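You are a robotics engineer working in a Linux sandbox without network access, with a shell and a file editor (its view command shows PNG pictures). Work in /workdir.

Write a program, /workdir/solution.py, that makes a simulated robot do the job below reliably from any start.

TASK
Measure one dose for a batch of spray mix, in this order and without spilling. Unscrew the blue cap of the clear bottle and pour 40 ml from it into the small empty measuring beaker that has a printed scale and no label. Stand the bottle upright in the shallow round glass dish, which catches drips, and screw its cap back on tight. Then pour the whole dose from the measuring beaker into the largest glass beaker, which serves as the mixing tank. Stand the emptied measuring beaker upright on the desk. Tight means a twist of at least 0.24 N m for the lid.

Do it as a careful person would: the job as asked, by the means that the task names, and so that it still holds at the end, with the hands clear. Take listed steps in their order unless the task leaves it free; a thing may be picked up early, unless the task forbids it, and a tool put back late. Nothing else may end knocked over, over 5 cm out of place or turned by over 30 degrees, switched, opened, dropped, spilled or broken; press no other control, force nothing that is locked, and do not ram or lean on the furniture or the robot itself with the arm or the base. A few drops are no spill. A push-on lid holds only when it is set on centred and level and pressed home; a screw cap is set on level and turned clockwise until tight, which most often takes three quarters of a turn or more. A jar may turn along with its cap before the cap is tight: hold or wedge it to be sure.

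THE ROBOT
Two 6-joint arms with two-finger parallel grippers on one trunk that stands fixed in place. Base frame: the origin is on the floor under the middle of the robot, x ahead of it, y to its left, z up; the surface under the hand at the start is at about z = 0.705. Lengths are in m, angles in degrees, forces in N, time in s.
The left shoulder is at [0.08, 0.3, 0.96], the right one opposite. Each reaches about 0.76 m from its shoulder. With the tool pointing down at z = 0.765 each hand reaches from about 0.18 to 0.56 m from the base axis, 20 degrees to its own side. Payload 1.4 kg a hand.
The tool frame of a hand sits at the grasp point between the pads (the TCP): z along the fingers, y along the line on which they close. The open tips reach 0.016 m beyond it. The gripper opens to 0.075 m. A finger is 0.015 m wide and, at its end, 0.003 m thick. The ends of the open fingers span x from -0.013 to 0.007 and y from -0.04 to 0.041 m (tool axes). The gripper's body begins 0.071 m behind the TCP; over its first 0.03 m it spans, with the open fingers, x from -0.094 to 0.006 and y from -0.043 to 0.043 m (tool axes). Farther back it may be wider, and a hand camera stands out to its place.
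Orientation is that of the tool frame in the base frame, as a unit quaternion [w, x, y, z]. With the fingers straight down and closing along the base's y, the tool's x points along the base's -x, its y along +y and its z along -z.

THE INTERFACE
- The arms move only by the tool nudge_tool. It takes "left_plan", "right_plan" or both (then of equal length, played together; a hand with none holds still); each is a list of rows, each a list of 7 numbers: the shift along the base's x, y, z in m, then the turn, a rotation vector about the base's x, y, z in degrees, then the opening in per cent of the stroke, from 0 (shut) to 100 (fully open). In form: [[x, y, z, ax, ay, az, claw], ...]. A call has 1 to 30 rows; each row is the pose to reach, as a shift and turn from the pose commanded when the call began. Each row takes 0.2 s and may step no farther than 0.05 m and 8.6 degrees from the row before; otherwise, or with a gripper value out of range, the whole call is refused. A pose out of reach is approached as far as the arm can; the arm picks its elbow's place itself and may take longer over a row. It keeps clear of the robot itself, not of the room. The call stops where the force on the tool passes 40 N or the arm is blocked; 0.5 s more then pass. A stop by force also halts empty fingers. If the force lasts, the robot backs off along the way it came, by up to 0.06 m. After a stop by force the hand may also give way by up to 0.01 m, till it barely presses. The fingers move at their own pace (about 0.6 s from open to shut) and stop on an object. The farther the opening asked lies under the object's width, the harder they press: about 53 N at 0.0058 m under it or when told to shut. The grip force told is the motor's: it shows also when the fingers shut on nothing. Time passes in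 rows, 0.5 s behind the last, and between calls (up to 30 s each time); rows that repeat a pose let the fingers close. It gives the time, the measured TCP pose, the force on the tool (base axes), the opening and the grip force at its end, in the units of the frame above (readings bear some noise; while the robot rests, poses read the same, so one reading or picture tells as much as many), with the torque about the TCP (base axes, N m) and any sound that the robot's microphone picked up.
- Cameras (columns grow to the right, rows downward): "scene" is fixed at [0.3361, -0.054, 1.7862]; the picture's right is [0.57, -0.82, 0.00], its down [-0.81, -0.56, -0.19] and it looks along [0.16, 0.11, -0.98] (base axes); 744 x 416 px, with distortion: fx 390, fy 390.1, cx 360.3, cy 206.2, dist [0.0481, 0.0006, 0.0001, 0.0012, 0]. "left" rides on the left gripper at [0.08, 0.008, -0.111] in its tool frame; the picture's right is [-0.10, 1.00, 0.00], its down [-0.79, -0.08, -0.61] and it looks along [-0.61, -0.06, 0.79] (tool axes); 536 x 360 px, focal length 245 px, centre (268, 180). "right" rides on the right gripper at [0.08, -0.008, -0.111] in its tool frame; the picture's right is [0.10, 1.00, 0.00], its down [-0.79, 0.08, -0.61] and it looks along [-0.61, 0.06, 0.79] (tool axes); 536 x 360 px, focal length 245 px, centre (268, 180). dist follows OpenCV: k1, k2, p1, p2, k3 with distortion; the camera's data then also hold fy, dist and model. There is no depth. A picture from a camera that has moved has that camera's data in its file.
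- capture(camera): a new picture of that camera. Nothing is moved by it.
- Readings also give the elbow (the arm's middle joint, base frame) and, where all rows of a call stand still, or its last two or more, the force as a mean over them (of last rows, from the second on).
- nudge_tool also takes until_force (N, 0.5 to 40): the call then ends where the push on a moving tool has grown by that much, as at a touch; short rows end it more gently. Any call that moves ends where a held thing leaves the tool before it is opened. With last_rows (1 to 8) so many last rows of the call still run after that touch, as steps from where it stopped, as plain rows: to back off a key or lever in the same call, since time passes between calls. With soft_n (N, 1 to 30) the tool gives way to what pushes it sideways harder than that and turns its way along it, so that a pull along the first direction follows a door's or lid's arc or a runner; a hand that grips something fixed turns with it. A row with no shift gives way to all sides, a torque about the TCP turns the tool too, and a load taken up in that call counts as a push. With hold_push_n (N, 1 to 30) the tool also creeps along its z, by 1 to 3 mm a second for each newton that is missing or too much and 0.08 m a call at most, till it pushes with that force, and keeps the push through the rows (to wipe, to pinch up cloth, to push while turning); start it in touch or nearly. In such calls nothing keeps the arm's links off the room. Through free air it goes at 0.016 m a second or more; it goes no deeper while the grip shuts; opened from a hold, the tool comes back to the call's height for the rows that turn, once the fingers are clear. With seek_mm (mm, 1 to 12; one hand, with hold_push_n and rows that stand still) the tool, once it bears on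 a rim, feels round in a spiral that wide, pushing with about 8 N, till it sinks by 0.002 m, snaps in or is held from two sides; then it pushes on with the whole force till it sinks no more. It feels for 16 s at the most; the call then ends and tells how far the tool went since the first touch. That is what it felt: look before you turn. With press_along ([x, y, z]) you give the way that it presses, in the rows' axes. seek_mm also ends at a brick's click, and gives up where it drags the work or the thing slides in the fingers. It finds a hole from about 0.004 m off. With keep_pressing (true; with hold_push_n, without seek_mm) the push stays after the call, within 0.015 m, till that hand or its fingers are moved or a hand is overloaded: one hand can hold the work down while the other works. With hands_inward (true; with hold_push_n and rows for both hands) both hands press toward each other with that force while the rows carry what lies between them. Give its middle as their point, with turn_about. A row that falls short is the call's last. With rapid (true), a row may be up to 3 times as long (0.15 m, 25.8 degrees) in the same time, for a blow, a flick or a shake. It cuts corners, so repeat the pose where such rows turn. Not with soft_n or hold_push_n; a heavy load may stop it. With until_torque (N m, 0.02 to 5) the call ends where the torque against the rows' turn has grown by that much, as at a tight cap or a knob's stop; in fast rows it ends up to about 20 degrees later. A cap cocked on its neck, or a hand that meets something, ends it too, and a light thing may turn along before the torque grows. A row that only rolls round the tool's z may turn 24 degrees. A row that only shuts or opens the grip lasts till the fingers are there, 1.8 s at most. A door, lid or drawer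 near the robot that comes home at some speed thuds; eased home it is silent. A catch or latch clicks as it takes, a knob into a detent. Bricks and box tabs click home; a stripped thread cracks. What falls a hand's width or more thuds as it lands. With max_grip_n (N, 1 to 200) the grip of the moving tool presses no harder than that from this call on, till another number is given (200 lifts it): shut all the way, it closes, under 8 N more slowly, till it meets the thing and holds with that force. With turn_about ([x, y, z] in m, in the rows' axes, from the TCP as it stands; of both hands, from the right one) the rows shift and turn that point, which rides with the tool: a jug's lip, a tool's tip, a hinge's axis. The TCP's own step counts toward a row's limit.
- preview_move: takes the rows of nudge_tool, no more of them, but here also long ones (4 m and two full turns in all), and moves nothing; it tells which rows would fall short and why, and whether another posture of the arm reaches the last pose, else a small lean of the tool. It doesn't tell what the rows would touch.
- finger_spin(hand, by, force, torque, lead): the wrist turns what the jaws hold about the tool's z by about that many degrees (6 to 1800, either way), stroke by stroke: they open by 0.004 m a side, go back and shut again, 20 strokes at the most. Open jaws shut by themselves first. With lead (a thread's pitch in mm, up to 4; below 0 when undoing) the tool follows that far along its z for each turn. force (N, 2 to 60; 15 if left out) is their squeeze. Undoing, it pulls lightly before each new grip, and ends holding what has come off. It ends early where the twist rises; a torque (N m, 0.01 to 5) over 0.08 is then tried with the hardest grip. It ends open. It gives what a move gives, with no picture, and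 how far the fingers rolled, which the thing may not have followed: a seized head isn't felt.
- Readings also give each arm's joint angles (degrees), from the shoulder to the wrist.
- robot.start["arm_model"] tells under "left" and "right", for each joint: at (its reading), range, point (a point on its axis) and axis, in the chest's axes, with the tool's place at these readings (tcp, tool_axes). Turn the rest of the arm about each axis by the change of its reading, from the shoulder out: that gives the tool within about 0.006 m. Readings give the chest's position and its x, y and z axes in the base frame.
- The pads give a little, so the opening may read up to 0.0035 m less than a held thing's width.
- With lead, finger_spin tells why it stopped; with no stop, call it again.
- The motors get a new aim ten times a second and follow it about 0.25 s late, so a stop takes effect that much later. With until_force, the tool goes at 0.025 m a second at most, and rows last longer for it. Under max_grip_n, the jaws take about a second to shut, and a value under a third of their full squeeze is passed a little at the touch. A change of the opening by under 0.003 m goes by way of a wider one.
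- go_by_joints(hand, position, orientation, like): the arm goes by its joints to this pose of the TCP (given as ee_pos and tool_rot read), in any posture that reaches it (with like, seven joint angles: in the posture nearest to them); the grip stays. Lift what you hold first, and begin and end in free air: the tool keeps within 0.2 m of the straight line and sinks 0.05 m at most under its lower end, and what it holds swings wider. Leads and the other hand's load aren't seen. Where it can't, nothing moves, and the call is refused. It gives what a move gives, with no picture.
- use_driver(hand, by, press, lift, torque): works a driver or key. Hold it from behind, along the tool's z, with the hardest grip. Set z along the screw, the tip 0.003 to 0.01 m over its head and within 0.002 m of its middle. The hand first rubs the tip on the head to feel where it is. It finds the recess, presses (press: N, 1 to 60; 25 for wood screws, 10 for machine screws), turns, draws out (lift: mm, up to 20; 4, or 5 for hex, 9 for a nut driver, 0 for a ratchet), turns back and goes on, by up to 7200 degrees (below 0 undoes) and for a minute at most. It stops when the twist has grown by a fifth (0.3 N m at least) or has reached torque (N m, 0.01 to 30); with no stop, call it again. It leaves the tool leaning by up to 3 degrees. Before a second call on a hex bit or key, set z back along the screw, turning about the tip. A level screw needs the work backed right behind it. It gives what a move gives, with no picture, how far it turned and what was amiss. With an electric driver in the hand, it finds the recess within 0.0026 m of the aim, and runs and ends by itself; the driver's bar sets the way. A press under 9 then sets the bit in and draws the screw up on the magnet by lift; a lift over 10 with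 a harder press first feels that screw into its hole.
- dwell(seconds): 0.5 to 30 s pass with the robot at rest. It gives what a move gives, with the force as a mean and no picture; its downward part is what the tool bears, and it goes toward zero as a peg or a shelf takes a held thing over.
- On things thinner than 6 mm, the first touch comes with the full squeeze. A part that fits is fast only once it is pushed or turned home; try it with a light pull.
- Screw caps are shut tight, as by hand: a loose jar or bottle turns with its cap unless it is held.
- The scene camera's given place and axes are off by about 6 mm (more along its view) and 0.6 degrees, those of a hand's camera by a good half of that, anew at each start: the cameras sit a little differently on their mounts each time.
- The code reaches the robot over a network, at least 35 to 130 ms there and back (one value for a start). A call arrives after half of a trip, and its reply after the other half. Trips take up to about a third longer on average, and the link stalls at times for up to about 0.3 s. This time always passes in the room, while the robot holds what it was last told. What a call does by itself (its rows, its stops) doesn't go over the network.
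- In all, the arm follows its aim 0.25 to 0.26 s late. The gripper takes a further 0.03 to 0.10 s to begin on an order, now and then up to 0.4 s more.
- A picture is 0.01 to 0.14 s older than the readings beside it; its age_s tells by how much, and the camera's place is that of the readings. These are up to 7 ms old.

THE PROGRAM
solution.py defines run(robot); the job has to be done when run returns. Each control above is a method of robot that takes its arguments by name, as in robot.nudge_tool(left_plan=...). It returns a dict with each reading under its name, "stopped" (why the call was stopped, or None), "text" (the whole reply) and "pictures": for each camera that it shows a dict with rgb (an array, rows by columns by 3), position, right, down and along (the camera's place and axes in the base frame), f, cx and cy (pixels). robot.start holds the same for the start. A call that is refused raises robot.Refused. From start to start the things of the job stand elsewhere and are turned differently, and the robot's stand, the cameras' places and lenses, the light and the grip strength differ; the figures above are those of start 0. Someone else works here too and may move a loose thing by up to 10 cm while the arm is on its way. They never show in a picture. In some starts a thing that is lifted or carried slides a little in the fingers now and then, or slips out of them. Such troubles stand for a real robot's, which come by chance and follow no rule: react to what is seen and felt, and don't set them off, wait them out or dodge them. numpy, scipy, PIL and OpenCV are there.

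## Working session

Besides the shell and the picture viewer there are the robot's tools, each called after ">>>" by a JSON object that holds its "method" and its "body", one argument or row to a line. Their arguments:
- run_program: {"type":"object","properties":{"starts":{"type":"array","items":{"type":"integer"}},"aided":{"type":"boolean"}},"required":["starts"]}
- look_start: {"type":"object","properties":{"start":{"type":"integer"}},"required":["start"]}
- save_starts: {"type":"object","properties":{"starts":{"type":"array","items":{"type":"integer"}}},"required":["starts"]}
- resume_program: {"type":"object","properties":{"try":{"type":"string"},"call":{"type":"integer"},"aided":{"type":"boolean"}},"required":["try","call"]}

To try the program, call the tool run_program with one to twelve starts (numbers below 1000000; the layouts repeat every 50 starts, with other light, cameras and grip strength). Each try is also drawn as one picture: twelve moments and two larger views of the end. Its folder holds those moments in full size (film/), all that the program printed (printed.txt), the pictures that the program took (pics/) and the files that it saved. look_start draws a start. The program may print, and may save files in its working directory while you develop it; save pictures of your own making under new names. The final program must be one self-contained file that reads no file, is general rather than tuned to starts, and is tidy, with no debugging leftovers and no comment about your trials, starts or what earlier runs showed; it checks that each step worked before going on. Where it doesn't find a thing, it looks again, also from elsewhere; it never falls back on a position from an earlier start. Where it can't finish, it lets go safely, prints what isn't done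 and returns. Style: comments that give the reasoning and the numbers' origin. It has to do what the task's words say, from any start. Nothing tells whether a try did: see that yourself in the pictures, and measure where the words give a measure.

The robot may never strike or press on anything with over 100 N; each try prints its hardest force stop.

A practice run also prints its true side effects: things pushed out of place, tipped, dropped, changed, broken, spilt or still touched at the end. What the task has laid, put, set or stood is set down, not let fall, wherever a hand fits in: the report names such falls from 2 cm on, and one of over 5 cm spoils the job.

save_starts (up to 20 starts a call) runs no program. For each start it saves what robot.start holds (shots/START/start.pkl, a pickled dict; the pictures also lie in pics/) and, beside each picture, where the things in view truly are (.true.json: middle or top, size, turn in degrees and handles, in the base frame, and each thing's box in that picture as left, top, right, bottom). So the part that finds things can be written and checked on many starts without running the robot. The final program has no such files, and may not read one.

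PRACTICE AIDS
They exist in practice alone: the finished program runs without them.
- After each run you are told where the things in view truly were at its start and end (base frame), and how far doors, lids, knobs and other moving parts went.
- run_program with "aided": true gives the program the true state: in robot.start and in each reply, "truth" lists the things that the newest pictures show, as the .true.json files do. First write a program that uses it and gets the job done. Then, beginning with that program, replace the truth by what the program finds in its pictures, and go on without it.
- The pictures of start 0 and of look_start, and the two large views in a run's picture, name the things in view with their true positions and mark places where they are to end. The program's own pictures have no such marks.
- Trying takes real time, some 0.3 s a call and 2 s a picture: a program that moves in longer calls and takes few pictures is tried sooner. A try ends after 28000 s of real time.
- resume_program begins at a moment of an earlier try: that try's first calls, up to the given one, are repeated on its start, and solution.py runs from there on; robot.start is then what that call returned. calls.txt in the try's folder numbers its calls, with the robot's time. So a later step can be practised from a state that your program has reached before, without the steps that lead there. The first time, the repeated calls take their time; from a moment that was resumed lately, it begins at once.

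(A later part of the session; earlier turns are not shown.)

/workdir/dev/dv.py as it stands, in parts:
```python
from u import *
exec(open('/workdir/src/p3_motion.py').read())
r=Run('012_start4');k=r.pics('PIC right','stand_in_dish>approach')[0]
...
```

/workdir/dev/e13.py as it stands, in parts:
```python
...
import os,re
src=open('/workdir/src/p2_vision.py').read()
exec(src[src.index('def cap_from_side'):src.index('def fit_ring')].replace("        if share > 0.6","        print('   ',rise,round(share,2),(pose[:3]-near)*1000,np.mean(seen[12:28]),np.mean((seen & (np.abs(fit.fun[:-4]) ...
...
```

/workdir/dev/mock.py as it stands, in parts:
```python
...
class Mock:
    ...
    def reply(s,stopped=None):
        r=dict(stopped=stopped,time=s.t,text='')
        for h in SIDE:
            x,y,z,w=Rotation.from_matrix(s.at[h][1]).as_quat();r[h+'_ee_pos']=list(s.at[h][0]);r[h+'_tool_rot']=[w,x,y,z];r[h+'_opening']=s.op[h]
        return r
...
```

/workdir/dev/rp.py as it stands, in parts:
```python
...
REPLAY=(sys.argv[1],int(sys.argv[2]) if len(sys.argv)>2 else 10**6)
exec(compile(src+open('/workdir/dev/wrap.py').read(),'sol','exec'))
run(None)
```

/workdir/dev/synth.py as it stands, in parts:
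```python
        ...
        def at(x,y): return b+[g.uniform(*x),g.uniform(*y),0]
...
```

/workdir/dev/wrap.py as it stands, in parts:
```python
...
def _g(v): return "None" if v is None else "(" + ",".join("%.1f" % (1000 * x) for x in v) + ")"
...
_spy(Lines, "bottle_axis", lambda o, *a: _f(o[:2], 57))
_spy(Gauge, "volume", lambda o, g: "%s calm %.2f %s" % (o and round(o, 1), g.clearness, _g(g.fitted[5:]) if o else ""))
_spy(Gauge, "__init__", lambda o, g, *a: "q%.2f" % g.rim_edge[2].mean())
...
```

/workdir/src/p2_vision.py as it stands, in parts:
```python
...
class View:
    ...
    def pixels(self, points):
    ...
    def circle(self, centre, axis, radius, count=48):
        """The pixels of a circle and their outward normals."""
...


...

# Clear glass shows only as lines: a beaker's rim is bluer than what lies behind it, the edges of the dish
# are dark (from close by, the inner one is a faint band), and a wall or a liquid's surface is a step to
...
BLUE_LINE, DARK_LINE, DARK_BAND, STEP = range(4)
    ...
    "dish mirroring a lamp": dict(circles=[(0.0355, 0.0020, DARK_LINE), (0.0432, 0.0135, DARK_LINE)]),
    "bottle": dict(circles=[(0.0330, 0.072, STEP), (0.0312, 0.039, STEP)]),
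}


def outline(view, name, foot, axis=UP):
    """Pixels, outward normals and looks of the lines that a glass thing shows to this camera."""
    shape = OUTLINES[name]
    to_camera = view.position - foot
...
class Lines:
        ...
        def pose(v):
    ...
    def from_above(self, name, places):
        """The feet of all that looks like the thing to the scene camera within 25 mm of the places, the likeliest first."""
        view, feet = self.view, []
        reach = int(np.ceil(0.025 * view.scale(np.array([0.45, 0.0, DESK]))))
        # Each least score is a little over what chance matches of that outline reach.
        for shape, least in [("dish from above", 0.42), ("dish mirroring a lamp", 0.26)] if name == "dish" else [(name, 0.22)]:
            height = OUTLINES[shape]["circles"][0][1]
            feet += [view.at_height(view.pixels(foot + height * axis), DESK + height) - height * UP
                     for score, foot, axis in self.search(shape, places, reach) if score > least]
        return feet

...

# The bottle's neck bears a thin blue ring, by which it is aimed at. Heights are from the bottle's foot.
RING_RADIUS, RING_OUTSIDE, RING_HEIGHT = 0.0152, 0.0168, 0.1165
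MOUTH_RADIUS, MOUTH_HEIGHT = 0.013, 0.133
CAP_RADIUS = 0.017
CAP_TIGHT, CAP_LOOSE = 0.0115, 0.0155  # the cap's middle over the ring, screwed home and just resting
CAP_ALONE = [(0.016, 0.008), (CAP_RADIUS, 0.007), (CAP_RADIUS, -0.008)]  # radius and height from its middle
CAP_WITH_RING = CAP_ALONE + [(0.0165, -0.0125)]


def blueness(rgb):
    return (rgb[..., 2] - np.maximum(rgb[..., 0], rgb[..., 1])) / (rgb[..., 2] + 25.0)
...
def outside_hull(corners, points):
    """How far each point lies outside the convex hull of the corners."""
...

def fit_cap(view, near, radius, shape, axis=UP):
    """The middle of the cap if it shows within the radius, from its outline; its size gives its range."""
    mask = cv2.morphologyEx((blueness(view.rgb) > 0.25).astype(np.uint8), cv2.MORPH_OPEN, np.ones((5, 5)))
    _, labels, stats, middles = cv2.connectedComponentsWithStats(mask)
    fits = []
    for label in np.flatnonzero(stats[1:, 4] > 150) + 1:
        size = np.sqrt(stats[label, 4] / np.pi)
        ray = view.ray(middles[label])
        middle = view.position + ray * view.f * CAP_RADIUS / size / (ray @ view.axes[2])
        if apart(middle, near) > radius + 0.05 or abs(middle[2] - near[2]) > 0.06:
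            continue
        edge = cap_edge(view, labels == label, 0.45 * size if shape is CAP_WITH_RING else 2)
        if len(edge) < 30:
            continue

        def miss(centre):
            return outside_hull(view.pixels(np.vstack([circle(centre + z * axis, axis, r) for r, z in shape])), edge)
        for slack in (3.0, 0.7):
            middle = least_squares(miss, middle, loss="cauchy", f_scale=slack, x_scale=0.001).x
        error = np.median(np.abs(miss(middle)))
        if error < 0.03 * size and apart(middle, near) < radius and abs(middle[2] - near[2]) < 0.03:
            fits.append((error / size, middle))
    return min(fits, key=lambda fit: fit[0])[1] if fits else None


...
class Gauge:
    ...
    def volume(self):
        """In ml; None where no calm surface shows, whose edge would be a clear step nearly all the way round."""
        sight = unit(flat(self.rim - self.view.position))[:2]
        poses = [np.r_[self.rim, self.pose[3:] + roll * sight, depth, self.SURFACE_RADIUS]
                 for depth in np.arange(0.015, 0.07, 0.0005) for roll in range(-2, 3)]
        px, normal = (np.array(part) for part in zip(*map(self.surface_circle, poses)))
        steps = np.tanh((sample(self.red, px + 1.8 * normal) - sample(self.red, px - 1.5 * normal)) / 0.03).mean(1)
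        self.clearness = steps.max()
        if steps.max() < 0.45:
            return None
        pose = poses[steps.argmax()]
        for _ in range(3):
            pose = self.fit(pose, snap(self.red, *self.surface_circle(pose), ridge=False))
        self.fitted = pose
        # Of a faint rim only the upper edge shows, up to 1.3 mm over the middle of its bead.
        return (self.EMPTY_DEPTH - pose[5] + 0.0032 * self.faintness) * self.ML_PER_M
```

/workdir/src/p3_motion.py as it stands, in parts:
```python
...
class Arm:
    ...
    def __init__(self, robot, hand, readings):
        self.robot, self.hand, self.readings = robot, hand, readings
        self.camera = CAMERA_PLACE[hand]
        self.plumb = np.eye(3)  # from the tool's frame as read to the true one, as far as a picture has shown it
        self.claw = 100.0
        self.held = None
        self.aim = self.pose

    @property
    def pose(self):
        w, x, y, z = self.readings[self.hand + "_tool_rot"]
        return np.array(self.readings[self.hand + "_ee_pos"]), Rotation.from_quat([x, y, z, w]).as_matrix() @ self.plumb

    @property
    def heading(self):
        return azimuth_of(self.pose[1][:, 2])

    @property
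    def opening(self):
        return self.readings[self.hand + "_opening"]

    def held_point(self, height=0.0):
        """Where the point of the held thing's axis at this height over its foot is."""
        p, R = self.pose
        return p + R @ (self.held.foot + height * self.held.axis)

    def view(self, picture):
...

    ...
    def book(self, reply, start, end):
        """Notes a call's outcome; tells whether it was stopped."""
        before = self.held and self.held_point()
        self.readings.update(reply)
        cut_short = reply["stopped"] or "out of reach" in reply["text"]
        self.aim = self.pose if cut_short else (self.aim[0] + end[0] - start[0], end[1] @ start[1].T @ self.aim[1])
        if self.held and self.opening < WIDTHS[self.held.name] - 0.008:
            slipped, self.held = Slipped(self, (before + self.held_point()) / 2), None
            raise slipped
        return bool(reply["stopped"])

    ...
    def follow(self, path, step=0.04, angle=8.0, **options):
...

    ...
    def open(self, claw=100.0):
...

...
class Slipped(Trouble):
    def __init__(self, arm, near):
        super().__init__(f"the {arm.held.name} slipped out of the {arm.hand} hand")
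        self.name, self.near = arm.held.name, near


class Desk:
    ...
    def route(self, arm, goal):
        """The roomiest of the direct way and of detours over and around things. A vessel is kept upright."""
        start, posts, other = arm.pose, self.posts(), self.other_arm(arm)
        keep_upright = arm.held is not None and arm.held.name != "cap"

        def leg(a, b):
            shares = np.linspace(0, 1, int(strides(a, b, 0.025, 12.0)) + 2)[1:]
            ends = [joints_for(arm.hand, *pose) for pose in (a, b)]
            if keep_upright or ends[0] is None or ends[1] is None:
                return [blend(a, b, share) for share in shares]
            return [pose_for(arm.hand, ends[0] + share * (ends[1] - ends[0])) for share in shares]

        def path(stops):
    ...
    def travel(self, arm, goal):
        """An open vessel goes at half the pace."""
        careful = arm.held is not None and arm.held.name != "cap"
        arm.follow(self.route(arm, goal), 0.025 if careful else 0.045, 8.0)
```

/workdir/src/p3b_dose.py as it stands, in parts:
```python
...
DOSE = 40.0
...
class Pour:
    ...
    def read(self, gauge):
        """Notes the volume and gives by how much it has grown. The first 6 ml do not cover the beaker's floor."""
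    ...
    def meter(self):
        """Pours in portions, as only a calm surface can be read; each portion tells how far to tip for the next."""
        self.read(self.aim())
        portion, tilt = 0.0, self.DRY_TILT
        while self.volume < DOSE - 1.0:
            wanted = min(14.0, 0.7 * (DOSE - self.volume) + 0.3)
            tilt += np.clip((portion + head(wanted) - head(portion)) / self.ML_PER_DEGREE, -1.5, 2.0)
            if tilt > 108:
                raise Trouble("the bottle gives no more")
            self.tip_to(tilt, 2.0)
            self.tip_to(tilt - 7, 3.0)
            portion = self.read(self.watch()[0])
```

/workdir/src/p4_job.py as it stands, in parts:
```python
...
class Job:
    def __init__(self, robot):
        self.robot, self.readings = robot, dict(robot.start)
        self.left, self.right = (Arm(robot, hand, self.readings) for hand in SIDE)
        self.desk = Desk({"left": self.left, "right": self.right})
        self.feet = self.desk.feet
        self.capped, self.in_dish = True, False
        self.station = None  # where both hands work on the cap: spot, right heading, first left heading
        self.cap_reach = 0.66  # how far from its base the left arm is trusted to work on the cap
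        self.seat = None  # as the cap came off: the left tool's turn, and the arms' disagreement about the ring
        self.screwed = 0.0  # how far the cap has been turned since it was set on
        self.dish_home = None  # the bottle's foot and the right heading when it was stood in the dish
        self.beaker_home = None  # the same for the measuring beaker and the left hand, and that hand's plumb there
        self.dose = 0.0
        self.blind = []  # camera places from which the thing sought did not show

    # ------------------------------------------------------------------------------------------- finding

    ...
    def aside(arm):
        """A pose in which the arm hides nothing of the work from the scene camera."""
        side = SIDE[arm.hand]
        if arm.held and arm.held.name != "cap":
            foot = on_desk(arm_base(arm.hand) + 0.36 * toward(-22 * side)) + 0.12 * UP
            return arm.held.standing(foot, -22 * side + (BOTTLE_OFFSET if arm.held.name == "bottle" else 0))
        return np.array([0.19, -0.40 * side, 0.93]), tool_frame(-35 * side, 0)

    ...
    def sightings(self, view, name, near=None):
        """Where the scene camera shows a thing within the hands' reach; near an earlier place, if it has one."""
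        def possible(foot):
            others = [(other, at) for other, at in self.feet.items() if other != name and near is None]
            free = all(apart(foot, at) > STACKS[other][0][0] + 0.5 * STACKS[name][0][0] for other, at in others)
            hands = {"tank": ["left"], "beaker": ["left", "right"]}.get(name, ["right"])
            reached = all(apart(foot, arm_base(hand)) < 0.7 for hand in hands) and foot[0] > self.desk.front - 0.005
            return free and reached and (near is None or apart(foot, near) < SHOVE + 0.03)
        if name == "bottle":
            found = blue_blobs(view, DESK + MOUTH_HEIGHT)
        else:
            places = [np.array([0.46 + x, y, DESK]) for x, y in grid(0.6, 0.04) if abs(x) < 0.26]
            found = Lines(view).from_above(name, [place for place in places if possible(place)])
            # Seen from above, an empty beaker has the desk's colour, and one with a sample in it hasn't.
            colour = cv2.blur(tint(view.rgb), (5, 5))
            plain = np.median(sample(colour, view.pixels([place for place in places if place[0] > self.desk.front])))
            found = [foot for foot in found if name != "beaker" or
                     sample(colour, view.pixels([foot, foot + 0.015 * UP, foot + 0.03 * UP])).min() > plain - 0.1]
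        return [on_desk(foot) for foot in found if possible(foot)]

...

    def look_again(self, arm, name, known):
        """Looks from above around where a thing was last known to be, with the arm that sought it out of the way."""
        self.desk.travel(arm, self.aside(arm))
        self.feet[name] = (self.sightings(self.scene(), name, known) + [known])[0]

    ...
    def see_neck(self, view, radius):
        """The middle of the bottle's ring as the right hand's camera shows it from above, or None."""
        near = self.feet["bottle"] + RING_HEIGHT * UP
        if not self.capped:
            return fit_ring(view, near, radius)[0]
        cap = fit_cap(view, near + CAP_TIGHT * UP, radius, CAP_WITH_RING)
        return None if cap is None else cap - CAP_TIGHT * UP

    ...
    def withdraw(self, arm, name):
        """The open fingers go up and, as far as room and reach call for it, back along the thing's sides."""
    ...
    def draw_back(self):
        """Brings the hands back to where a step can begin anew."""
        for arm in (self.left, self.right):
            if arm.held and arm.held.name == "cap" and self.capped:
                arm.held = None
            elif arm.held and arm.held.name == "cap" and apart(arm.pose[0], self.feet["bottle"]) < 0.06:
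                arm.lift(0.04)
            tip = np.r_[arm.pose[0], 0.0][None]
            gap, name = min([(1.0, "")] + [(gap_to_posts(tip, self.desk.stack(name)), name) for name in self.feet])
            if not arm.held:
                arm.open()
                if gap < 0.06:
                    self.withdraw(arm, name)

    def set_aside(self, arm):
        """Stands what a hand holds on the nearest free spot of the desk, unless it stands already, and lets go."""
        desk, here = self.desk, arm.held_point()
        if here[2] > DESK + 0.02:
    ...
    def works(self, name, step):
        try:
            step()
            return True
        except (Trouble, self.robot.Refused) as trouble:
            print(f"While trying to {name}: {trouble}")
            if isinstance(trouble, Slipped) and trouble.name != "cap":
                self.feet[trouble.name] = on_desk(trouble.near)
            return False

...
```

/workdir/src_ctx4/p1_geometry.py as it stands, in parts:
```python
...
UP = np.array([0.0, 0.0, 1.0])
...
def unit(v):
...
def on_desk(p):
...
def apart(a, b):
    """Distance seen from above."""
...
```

```bash
cd /workdir; cat src/p1_geometry.py; cp -r src src_bak11; cat src/p*.py | awk '{ if (length($0)>120) n++ } END {print n, NR}'; cat src/p*.py | awk '{print length($0)}' | sort -n | tail -3
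```

```text
"""Measure 40 ml from the bottle into the measuring beaker, recap the bottle in the dish, tip the dose into the tank.

The right hand holds the bottle throughout. The left hand unscrews the cap, keeps it while its camera
watches the pour, screws it on again and then empties the measuring beaker. The cap needs both hands and
the dish usually lies beyond the left one, so the bottle is slid over in its dish for capping and slid back.

The pose readings are off by millimetres and degrees, but a hand's camera is fixed to its fingers, so every
fine step is aimed by that hand's own camera from close by. Lengths are in m and angles in degrees.
"""
import itertools

import cv2
import numpy as np
from scipy.ndimage import map_coordinates
from scipy.optimize import least_squares, minimize
from scipy.spatial.transform import Rotation

# ---------------------------------------------------------------------------------------------- geometry

DESK = 0.705
UP = np.array([0.0, 0.0, 1.0])
SIDE = {"left": -1.0, "right": 1.0}


def unit(v):
    return v / (np.linalg.norm(v) + 1e-12)


def flat(v):
    return np.array([v[0], v[1], 0.0])


def on_desk(p):
    return np.array([p[0], p[1], DESK])


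def apart(a, b):
    """Distance seen from above."""
    return float(np.hypot(a[0] - b[0], a[1] - b[1]))


def toward(azimuth):
    return np.array([np.cos(np.radians(azimuth)), np.sin(np.radians(azimuth)), 0.0])


def azimuth_of(v):
    return float(np.degrees(np.arctan2(v[1], v[0])))


def from_rotvec(v):
    return cv2.Rodrigues(np.radians(np.asarray(v, float)))[0]


def rotvec(R):
    return np.degrees(Rotation.from_matrix(R).as_rotvec())


def turn(axis, angle):
    return from_rotvec(np.asarray(axis, float) * angle)


def angle_between(a, b):
    return float(np.degrees(np.arccos(np.clip(unit(a) @ unit(b), -1, 1))))


def swing(a, b):
    """The smallest rotation that takes direction a to direction b."""
    return turn(unit(np.cross(a, b)), angle_between(a, b))


def circle(centre, axis, radius, count=48):
    a = unit(np.cross(axis, [0.3, 0.9, 0.1]))
    t = np.linspace(0, 2 * np.pi, count, endpoint=False)[:, None]
    return centre + radius * (np.cos(t) * a + np.sin(t) * np.cross(axis, a))


# ------------------------------------------------------------------------------------------ arm and room

# Link lengths and joint ranges are those of robot.start["arm_model"], which is the same for every stand.
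LEVEL_TOOL = np.array([[0.0, 0.0, 1.0], [0.0, 1.0, 0.0], [-1.0, 0.0, 0.0]])
UPPER_ARM, FOREARM, WRIST = 0.264, np.hypot(0.245, 0.06), 0.074
FOREARM_BEND = np.degrees(np.arctan2(0.06, 0.245))
WRIST_TO_TCP = np.array([0.044, 0.0, 0.1663])
# The elbow is straight at 14 degrees; its lower limit here leaves some reach for making up for sag.
JOINT_LOW = np.array([-148.0, -88.0, 20.0, -88.0, 2.0, -118.0])
JOINT_HIGH = np.array([173.0, 118.0, 175.0, 88.0, 178.0, 118.0])
STROKE = 0.075


def arm_base(hand):
    return np.array([0.06, -0.3 * SIDE[hand], 0.96])


def bearing(hand, p):
    return azimuth_of(p - arm_base(hand))


def tool_frame(heading, lean, camera_up=False):
    """The fingers point along the heading, lean from straight down and close horizontally."""
    R = turn(UP, heading) @ turn([0, 1, 0], 90 - lean) @ LEVEL_TOOL
    return R @ np.diag([-1.0, -1.0, 1.0]) if camera_up else R


def joints_for(hand, p, R):
    """The six joint angles for a tool pose, or None beyond the arm's length."""
    side = SIDE[hand]
    wrist = p - R @ WRIST_TO_TCP - arm_base(hand)
    yaw = azimuth_of(wrist)
    M = turn(UP, -yaw) @ R @ LEVEL_TOOL.T
    pitch = (np.degrees(np.arctan2(-M[2, 0], M[0, 0])) + 135) % 360 - 45
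    out = np.hypot(wrist[0], wrist[1]) - 0.02 - WRIST * np.sin(np.radians(pitch))
    up = wrist[2] - WRIST * np.cos(np.radians(pitch))
    cosine = (out ** 2 + up ** 2 - UPPER_ARM ** 2 - FOREARM ** 2) / (2 * UPPER_ARM * FOREARM)
    if abs(cosine) > 1:
        return None
    bend = np.arccos(cosine)
    shoulder = np.degrees(np.arctan2(out, up) - np.arctan2(FOREARM * np.sin(bend), UPPER_ARM + FOREARM * cosine))
    elbow = np.degrees(bend) + FOREARM_BEND
    sway, roll = np.degrees([np.arcsin(np.clip(M[1, 0], -1, 1)), np.arctan2(-M[1, 2], M[1, 1])])
    return np.array([side * yaw, shoulder, elbow, pitch - shoulder - elbow, 90 - side * sway, side * roll])


def arm_points(hand, q):
    """The elbow, the forearm's crook and the two wrist joints."""
    outward = toward(SIDE[hand] * q[0])
    angles = np.radians([q[1], q[1] + q[2] - 90, q[1] + q[2], q[1] + q[2] + q[3]])[:, None]
    links = np.array([[UPPER_ARM], [0.06], [0.245], [WRIST]]) * (np.sin(angles) * outward + np.cos(angles) * UP)
    return arm_base(hand) + 0.02 * outward + np.cumsum(links, 0)


def pose_for(hand, q):
    side = SIDE[hand]
    R = (turn(UP, side * q[0]) @ turn([0, 1, 0], q[1] + q[2] + q[3] - 90) @ turn(UP, side * (90 - q[4]))
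         @ turn([1, 0, 0], side * q[5]) @ LEVEL_TOOL)
    return arm_points(hand, q)[3] + R @ WRIST_TO_TCP, R


# The gripper as balls (x, y, z, radius in the tool frame), after the given spans of fingers, body and camera.
FINGER_BALLS = np.array([(-0.003, 0.002, 0.010, 0.007), (-0.008, 0.004, -0.010, 0.010), (-0.005, 0.009, -0.030, 0.011),
                         (-0.025, 0.007, -0.030, 0.010), (-0.008, 0.016, -0.055, 0.014), (-0.040, 0.014, -0.055, 0.014)])
BODY_BALLS = np.array([(x, y, -0.083, 0.012) for x in (-0.006, -0.03, -0.058, -0.082) for y in (-0.031, -0.01, 0.01, 0.031)]
                      + [(-0.044, 0, z, 0.034) for z in (-0.11, -0.138, -0.166)])
CAMERA_BALLS = np.array([(0.086, 0.008, -0.119, 0.021), (0.055, 0.008, -0.125, 0.01), (0.03, 0.008, -0.13, 0.01)])
LINK_RADIUS = 0.047


def placed(balls, p, R):
    return np.c_[p + balls[:, :3] @ R.T, balls[:, 3]]


def arm_balls(hand, q, p, R, opening):
    finger = FINGER_BALLS + [0, opening / 2, 0, 0]
    gripper = np.vstack([finger, finger * [1, -1, 1, 1], BODY_BALLS, CAMERA_BALLS * [1, -SIDE[hand], 1, 1]])
    elbow, crook, first, second = arm_points(hand, q)
    links = np.vstack([elbow, crook + np.linspace(0, 1, 7)[:, None] * (first - crook), (first + second) / 2])
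    return np.vstack([placed(gripper, p, R), np.c_[links, np.full(len(links), LINK_RADIUS)]])


def gap_to_balls(a, b):
    return float((np.linalg.norm(a[:, None, :3] - b[:, :3], axis=2) - a[:, None, 3] - b[:, 3]).min())


def gap_to_posts(balls, posts):
    """Posts are upright cylinders on the desk: rows of x, y, radius and the height of the top."""
    side = np.linalg.norm(balls[:, None, :2] - posts[:, :2], axis=2) - posts[:, 2]
    over = balls[:, None, 2] - posts[:, 3]
    distance = np.where((side > 0) & (over > 0), np.hypot(side, over), np.maximum(side, over))
    return float((distance - balls[:, None, 3]).min())


def roomiest(options, room, enough=0.03, least=0.004):
    """Of (dislike, option) pairs the one whose room, counted up to enough, most exceeds its dislike (both in m)."""
    best, best_value = None, -np.inf
    for dislike, option in sorted(options, key=lambda pair: pair[0]):
        if enough - dislike <= best_value:
            break
        gap = min(room(option), enough)
        if gap >= least and gap - dislike > best_value:
            best, best_value = option, gap - dislike
    return best

28 1986
135
135
142
```

```bash
cd /workdir; cat > /tmp/ed.py <<'E'
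import sys
def sub(f,*pairs):
    p='/workdir/src/'+f if not f.startswith('/') else f
    s=open(p).read()
    for a,b in zip(pairs[::2],pairs[1::2]):
        assert s.count(a)==1,(s.count(a),a)
        s=s.replace(a,b)
    open(p,'w').write(s)
E
cat > /tmp/e1.py <<'E'
import sys; sys.path.insert(0,'/tmp')
from ed import sub
sub('p2_vision.py',
'''    "bottle": dict(circles=[(0.0330, 0.072, STEP), (0.0312, 0.039, STEP)]),
}
''','''    "bottle": dict(circles=[(0.0330, 0.072, STEP), (0.0312, 0.039, STEP)]),
    "open bottle": dict(circles=[(RING_RADIUS, RING_HEIGHT, BLUE_LINE), (0.0330, 0.072, STEP)]),
}
# The outlines that the scene camera goes by, each with a score a little over what chance matches reach.
FROM_ABOVE = {"beaker": {"beaker": 0.22}, "tank": {"tank": 0.22}, "bottle": {"open bottle": 0.42},
              "dish": {"dish from above": 0.42, "dish mirroring a lamp": 0.26}}
''',
'''        # Each least score is a little over what chance matches of that outline reach.
        for shape, least in [("dish from above", 0.42), ("dish mirroring a lamp", 0.26)] if name == "dish" else [(name, 0.22)]:
''','''        for shape, least in FROM_ABOVE[name].items():
''',
'''# The bottle's neck bears a thin blue ring, by which it is aimed at. Heights are from the bottle's foot.
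RING_RADIUS, RING_OUTSIDE, RING_HEIGHT = 0.0152, 0.0168, 0.1165
MOUTH_RADIUS, MOUTH_HEIGHT = 0.013, 0.133
CAP_RADIUS = 0.017
CAP_TIGHT, CAP_LOOSE = 0.0115, 0.0155  # the cap's middle over the ring, screwed home and just resting
CAP_ALONE = [(0.016, 0.008), (CAP_RADIUS, 0.007), (CAP_RADIUS, -0.008)]  # radius and height from its middle
CAP_WITH_RING = CAP_ALONE + [(0.0165, -0.0125)]


''','',
'''# Clear glass shows only as lines:''',
'''# The bottle's neck bears a thin blue ring, by which it is aimed at. Heights are from the bottle's foot.
RING_RADIUS, RING_OUTSIDE, RING_HEIGHT = 0.0152, 0.0168, 0.1165
MOUTH_RADIUS, MOUTH_HEIGHT = 0.013, 0.133
CAP_RADIUS = 0.017
CAP_TIGHT, CAP_LOOSE = 0.0115, 0.0155  # the cap's middle over the ring, screwed home and just resting
# The profile of the tight cap and the ring under it: radii, and heights from the cap's middle.
CAP_WITH_RING = [(0.016, 0.008), (CAP_RADIUS, 0.007), (CAP_RADIUS, -0.008), (0.0165, -0.0125)]

# Clear glass shows only as lines:''',
'''def fit_cap(view, near, radius, shape, axis=UP):
    """The middle of the cap if it shows within the radius, from its outline; its size gives its range."""''',
'''def fit_cap(view, near, radius):
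    """The middle of the cap on its bottle if it shows within the radius, from its outline; its size gives its range."""''',
'0.45 * size if shape is CAP_WITH_RING else 2)','0.45 * size)',
'''            return outside_hull(view.pixels(np.vstack([circle(centre + z * axis, axis, r) for r, z in shape])), edge)''',
'''            corners = np.vstack([circle(centre + z * UP, UP, r) for r, z in CAP_WITH_RING])
            return outside_hull(view.pixels(corners), edge)''',
'''        self.clearness = steps.max()
''','','''        self.fitted = pose
''','')
sub('p3b_dose.py','while self.volume < DOSE - 1.0:','while self.volume < DOSE - 1.5:  # a portion comes out up to 3 ml larger than meant')
sub('p3_motion.py',
'''            slipped, self.held = Slipped(self, (before + self.held_point()) / 2), None
''','''            # A call runs on for two or three rows before the loss stops it.
            way = before - self.held_point()
            back = min(0.05, np.linalg.norm(way) / 2) if reply["stopped"] else 0.0
            slipped, self.held = Slipped(self, self.held_point() + back * unit(way)), None
''')
sub('p4_job.py',
'''        if name == "bottle":
            found = blue_blobs''','''        if name == "bottle" and self.capped:
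            found = blue_blobs''',
'radius, CAP_WITH_RING)','radius)',
'''    def look_again(self, arm, name, known):
        """Looks from above around where a thing was last known to be, with the arm that sought it out of the way."""
        self.desk.travel(arm, self.aside(arm))
''','''    def clear_view(self, seeker=None):
        """Takes the arms out of the scene camera's way; one that holds a vessel goes only if it is the seeker."""
        for arm in sorted((self.left, self.right), key=lambda arm: arm is not seeker):
            if (arm is seeker or not arm.holds_vessel) and apart(arm.pose[0], self.aside(arm)[0]) > 0.03:
                self.desk.travel(arm, self.aside(arm))

    def look_again(self, arm, name, known):
        """Looks from above around where a thing was last known to be."""
        self.clear_view(arm)
''',
'''        if arm.held and arm.held.name != "cap":
            foot = on_desk''','''        if arm.holds_vessel:
            foot = on_desk''',
'''        self.blind = []  # camera places from which the thing sought did not show
''','''        self.blind = []  # camera places from which the thing sought did not show
        self.lost = None  # how a vessel slipped from a hand, until it has been looked for
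''',
'''                if gap < 0.06:
                    self.withdraw(arm, name)
''','''                if gap < 0.06:
                    self.withdraw(arm, name)
        if self.lost:
            self.look_again(self.lost.arm, self.lost.name, self.feet[self.lost.name])
            self.lost = None
''',
'''                self.feet[trouble.name] = on_desk(trouble.near)
''','''                self.lost, self.feet[trouble.name] = trouble, on_desk(trouble.near)
''')
sub('p3_motion.py',
'''        self.name, self.near = arm.held.name, near''','''        self.arm, self.name, self.near = arm, arm.held.name, near''',
'''    def held_point(self, height=0.0):''','''    @property
    def holds_vessel(self):
        return self.held is not None and self.held.name != "cap"

    def held_point(self, height=0.0):''',
'''        keep_upright = arm.held is not None and arm.held.name != "cap"
''','','if keep_upright or ends','if arm.holds_vessel or ends',
'''        careful = arm.held is not None and arm.held.name != "cap"
        arm.follow(self.route(arm, goal), 0.025 if careful else 0.045, 8.0)''',
'''        arm.follow(self.route(arm, goal), 0.025 if arm.holds_vessel else 0.045, 8.0)''')
sub('/workdir/dev/wrap.py','''"%s calm %.2f %s" % (o and round(o, 1), g.clearness, _g(g.fitted[5:]) if o else ""))''','''"%s " % (o and round(o, 1)))''')
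E
python /tmp/e1.py; grep -n "fit_cap\|CAP_ALONE\|clearness\|fitted" src/*.py dev/mock.py dev/synth.py dev/sc.py; cat dev/mock.py | head -120
```

```text
src/p2_vision.py:357:def fit_cap(view, near, radius):
src/p4_job.py:149:        cap = fit_cap(view, near + CAP_TIGHT * UP, radius)
src/p4_job.py:638:            # The ring is fitted best from within 65 degrees of its axis.
dev/mock.py:66:fit_cap=lambda v,near,r,shape,axis=UP: M.ring()+CAP_TIGHT*UP
"""Kinematic mock: checks planning and flow for all layouts, with perfect vision."""
import sys,pickle,time,traceback
import numpy as np
for _f in ('p1_geometry','p2_vision','p3_motion','p3b_dose','p4_job'): exec(compile(open('/workdir/src/%s.py'%_f).read(),_f,'exec'))
N=dict(beaker="one hundred millilitre beaker", dish="petri dish", tank="large beaker",bottle="working methanol bottle")
LAY=pickle.load(open('/workdir/dev/lay.pk','rb'))
class Mock:
    class Refused(Exception): pass
    def __init__(s,T):
        s.T={k:v.copy() for k,v in T.items()};s.t=0;s.calls=0;s.pics=0;s.minspare=99;s.vol=0;s.low={}
        s.cmd={h:(np.array([.4,-.3*sd,.885]),tool_frame(0,0)) for h,sd in SIDE.items()};s.at=dict(s.cmd);s.op={h:.075 for h in SIDE};s.hold={h:None for h in SIDE}
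        s.twist=0;s.capfree=False;s.start=s.reply();s.start['pictures']={h:None for h in SIDE}
    def reply(s,stopped=None):
        r=dict(stopped=stopped,time=s.t,text='')
        for h in SIDE:
            x,y,z,w=Rotation.from_matrix(s.at[h][1]).as_quat();r[h+'_ee_pos']=list(s.at[h][0]);r[h+'_tool_rot']=[w,x,y,z];r[h+'_opening']=s.op[h]
        return r
    def capture(s,camera): s.pics+=1;return {'pictures':{camera:None}}
    def ring(s):
        if s.hold['right']: p,R=s.at['right'];return p+R@(s.hold['right'][1]+RING_HEIGHT*s.hold['right'][2])
        return s.T['bottle']+RING_HEIGHT*UP
    def nudge_tool(s,**kw):
        s.calls+=1;stop=None
        for h in SIDE:
            rows=kw.get(h+'_plan')
            if not rows: continue
            assert len(rows)<=30;p0,R0=prev=s.cmd[h]
            for r in rows:
                pose=(p0+r[:3],from_rotvec(r[3:6])@R0)
                assert strides(prev,pose,.05,8.6)<=1,('row too long',r)
                q=joints_for(h,*pose);sp=-99 if q is None else np.min([q-JOINT_LOW,JOINT_HIGH-q]);s.minspare=min(s.minspare,sp)
                if h=='left' and s.hold[h] and s.hold[h][0]=='cap' and not s.capfree:
                    s.twist+=rotvec(pose[1]@prev[1].T)[2]
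                    if s.twist<0 and 'until_torque' in kw: s.twist=0;stop='torque';pose=prev;break
                prev=pose;s.t+=.2
            s.cmd[h]=prev;p,R=prev;p=p.copy()
            if h=='left' and s.capfree and s.job.in_dish and (s.ring()+CAP_LOOSE*UP-p-R@s.hold[h][1])[2]>0: p=p+(s.ring()+CAP_LOOSE*UP-p-R@s.hold[h][1]);s.cmd[h]=(p,R);s.capfree=False
            elif s.hold[h] and s.hold[h][0]=='cap' and s.twist>290 and rows[-1][2]>.02: s.capfree=True
            if s.hold[h] and s.hold[h][0]!='cap':
                f=p+R@s.hold[h][1];fl=DESK+(.004 if apart(f,s.T['dish'])<.012 or s.job.in_dish and s.hold[h][0]=='bottle' else 0);p[2]+=max(0,fl-f[2]);s.T[s.hold[h][0]]=p+R@s.hold[h][1]
                if s.job.in_dish and h=='right': s.T['dish']=on_desk(f)
            s.at[h]=(p,R);c=rows[-1][6]
            if c>0: s.hold[h]=None;s.op[h]=.075*c/100
            elif not s.hold[h]:
                s.t+=.8
                n='bottle' if h=='right' else 'cap' if apart(p,s.T['bottle'])<.02 else 'beaker'
                s.op[h]=WIDTHS[n]-.002;s.hold[h]=(n,(s.T.get(n,s.ring()+CAP_LOOSE*UP)-p)@R,UP@R)
            if h=='right' and s.hold[h]: D=max(1e-6,8*(angle_between(R@s.hold[h][2],UP)-86.5)-s.vol);s.vol+=D-(D**-.5+.12)**-2
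        s.t+=.5
        return s.reply(stop)
M=None
class FV:
    def __init__(s,pic,position=None,axes=None): s.position=position
    def behind(s,*a): return False
class FL:
    def __init__(s,v,h=None): pass
    def bottle_axis(s,n): return UP
    def find(s,name,near,r): name=name.split()[0]; return (.6 if apart(near,M.T[name])<r+.01 else 0),M.T[name].copy(),UP
    def refine(s,name,f,a): return (.6 if apart(f,M.T[name])<.01 else 0),M.T[name].copy(),UP
class FG(Gauge):
    faintness=0.1
    def __init__(s,v,rim,axis): s.rim,s.axis=rim,axis
    def volume(s): return M.vol if M.vol>8 and not M.job.beaker_home else None
View,Lines,Gauge=FV,FL,FG
camera_place=lambda h,p: CAMERA_PLACE[h]
fit_cap=lambda v,near,r,shape,axis=UP: M.ring()+CAP_TIGHT*UP
fit_ring=lambda v,near,r,axis=UP,cap=None: (M.ring(),axis)
cap_from_side=lambda v,near,r,ax=UP: M.at['left'][0]+M.at['left'][1]@M.hold['left'][1] if M.hold['left'] else M.ring()+CAP_LOOSE*UP
def survey(self):
    for arm in (self.left,self.right): arm.follow([self.aside(arm)])
    self.feet.update({k:v.copy() for k,v in M.T0.items()});places=np.array(list(self.feet.values()))
    self.desk.back=max(M.T0['beaker'][0]+.15,places[:,0].max()+.075);self.desk.wall=min(Desk.WALL_Y,places[:,1].min()-.28);self.desk.front=M.T0['beaker'][0]-.15
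Job.survey=survey
def ffa(self,view,name,near=None): self.feet[name]=M.T[name].copy()
Job.find_from_above=ffa;Job.sightings=lambda s,v,name,near=None: [] if near is None else [M.T[name].copy()]
_init=Job.__init__
def init(self,r): _init(self,r);r.job=self
Job.__init__=init
_roomiest=roomiest;LOG=[]
def roomiest(options,room,**kw):
    t=time.time();o=_roomiest(options,room,**kw);who=sys._getframe(1).f_code.co_qualname.replace('Job.','').replace('.<locals>','').replace('Desk.','')
    LOG.append((who,None if o is None else room(o),time.time()-t,o));return o
def one(T0,T=None,verbose=False):
    global M
    M=Mock(T or T0);M.T0=T0;LOG.clear();import io,contextlib;out=io.StringIO();t=time.time()
    with contextlib.redirect_stdout(out):
        try: run(M)
        except Exception: print(traceback.format_exc()[-700:])
    worst={}
    for w,r,dt,o in LOG:
        if r is not None and not w.endswith('.room'): worst[w]=min(worst.get(w,1),r)
    st=M.job.station
    txt=out.getvalue().replace('The job is done.','').replace('The measuring beaker holds ','').replace('\n',' ')
    dv=[o for w,r,dt,o in LOG if w=='stand_in_dish.plan' and o is not None and not np.isscalar(o)]
    if dv: txt+=' dv%.2f'%apart(dv[0][0],T0['dish'])
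    return txt,'t%.0f c%d p%d cpu%.0f spare%.0f'%(M.t,M.calls,M.pics,time.time()-t,M.minspare)+(' W(%.2f,%.2f) drag%.2f'%(*st[0][:2],apart(st[0],T0['dish'])) if st else '')+' '+' '.join('%s:%.0f'%(w,r*1000) for w,r in worst.items() if r<.02)
def layout(s): return {k:on_desk(LAY[s][n]['centre']) for k,n in N.items()}
if __name__=='__main__':
    for s in map(int,sys.argv[1:]) if sys.argv[1:] else range(20): print(s,*one(layout(s)),flush=True)
```

```bash
cd /workdir; sed -i 's/^fit_cap=lambda v,near,r,shape,axis=UP:/fit_cap=lambda v,near,r:/' dev/mock.py; grep -n '.\{121,\}' src/*.py | sed 's/^src.//'
```

```text
p1_geometry.py:140:                         (-0.025, 0.007, -0.030, 0.010), (-0.008, 0.016, -0.055, 0.014), (-0.040, 0.014, -0.055, 0.014)])
p1_geometry.py:141:BODY_BALLS = np.array([(x, y, -0.083, 0.012) for x in (-0.006, -0.03, -0.058, -0.082) for y in (-0.031, -0.01, 0.01, 0.031)]
p2_vision.py:39:        mask = cv2.fillConvexPoly(np.zeros(self.rgb.shape[:2], np.uint8), cv2.convexHull(np.round(corners).astype(np.int32)), 1)
p2_vision.py:75:CAMERA_AXES = {hand: square_up([(0.098 * side, 0.995, 0), (-0.787, 0.078 * side, -0.612), (-0.609, 0.060 * side, 0.791)])
p2_vision.py:138:    "beaker with dose": dict(circles=[(0.0260, 0.0705, BLUE_LINE), (0.0234, 0.0235, STEP)], wall=(0.0250, 0.008, 0.062), foot=0.0232),
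p2_vision.py:272:            if len(fits) < 8 and all(np.linalg.norm(foot - other) > 0.003 or angle_between(axis, lean) > 3 for other, lean in fits):
p2_vision.py:277:        """The feet of all that looks like the thing to the scene camera within 25 mm of the places, the likeliest first."""
p2_vision.py:289:            return self.score("bottle", neck - RING_HEIGHT * leaning(angles), leaning(angles)) - 0.0003 * (angles @ angles)
p3_motion.py:49:                balls += [(*point, 0.008) for point in circle(self.foot + height * self.axis, self.axis, radius - 0.007, 8)]
p3b_dose.py:8:    """The lip comes in and down as the bottle tips: to 16 mm over the rim and, as the stream leaps, 8 mm short of its middle."""
p3b_dose.py:16:    """How many ml must stand over the lip for a portion to run out in two seconds; as at a weir, flow grows with them."""
p4_job.py:56:        reply = self.robot.nudge_tool(**{arm.hand + "_plan": arm.rows(path, arm.pose) for arm, path in zip(arms, paths)})
p4_job.py:241:            options = [(dislike + self.stale(self.bottle_grip(h, 0.2)), h) for dislike, h in self.bottle_headings(self.feet["bottle"])]
p4_job.py:264:        """Sees where the neck is in the hand. A bottle that slid in the air is taken to have turned between the pads."""
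p4_job.py:297:        return [(foot, bearing("right", foot) + offset) for foot, offset in zip(feet, np.linspace(*offsets, count + 1)[1:])]
p4_job.py:312:                dislike = 0.03 * apart(spot, dish) + 0.15 * max(0.0, reach - 0.57) + 0.004 * (apart(spot, usual) > 0.005)
p4_job.py:333:                    beside = desk.room(left, strokes + [setting, raised(setting, 0.05)], posts, desk.balls(right, poses[-1])[0], 0.055)
p4_job.py:495:            stopped = self.twist(-CAP_STROKE, np.r_[home[:2], left.pose[0][2] - 0.0015], 7.5 if self.screwed < 170 else 4.0,
p4_job.py:597:        empty = [foot for foot in self.sightings(view, "dish") if apart(foot, home) + apart(foot, self.station[0]) < way + 0.22]
p4_job.py:623:                dislike = 0.0004 * abs(elevation - 36) + 0.1 * (distance - 0.17) + 0.005 * (gap_to_posts(behind, beside) < 0)
p4_job.py:660:            """At long reach the camera's reading leans by degrees; turned back by them, the beaker is where it truly is."""
p4_job.py:702:        way = roomiest([(0.00002 * abs(offset) + 0.0001 * abs(abs(between) - 35), (ahead + offset, ahead + offset + between))
p4_job.py:706:        # The camera looks level. Tipped forward by 28 degrees, far from spilling, it has the tank below and beside the beaker.
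p4_job.py:732:            options = [(0.00005 * abs(offset) + self.stale(self.beaker_grip(ahead + offset, 0.06, 0.06)), ahead + offset)
p4_job.py:760:            return [self.beaker_tipped(left.held, self.feet["tank"] + TANK_HEIGHT * UP, heading, azimuth, tilt) for tilt in tilts]
p4_job.py:819:            spots = [np.array([x, y, DESK]) for x in np.arange(desk.front + 0.06, desk.back - 0.06, 0.03) for y in np.arange(-0.4, 0.4, 0.03)]
p4_job.py:821:            place = roomiest(options, lambda place: desk.room(arm, [arm.held.standing(*place)], posts, other), least=0.0)
```

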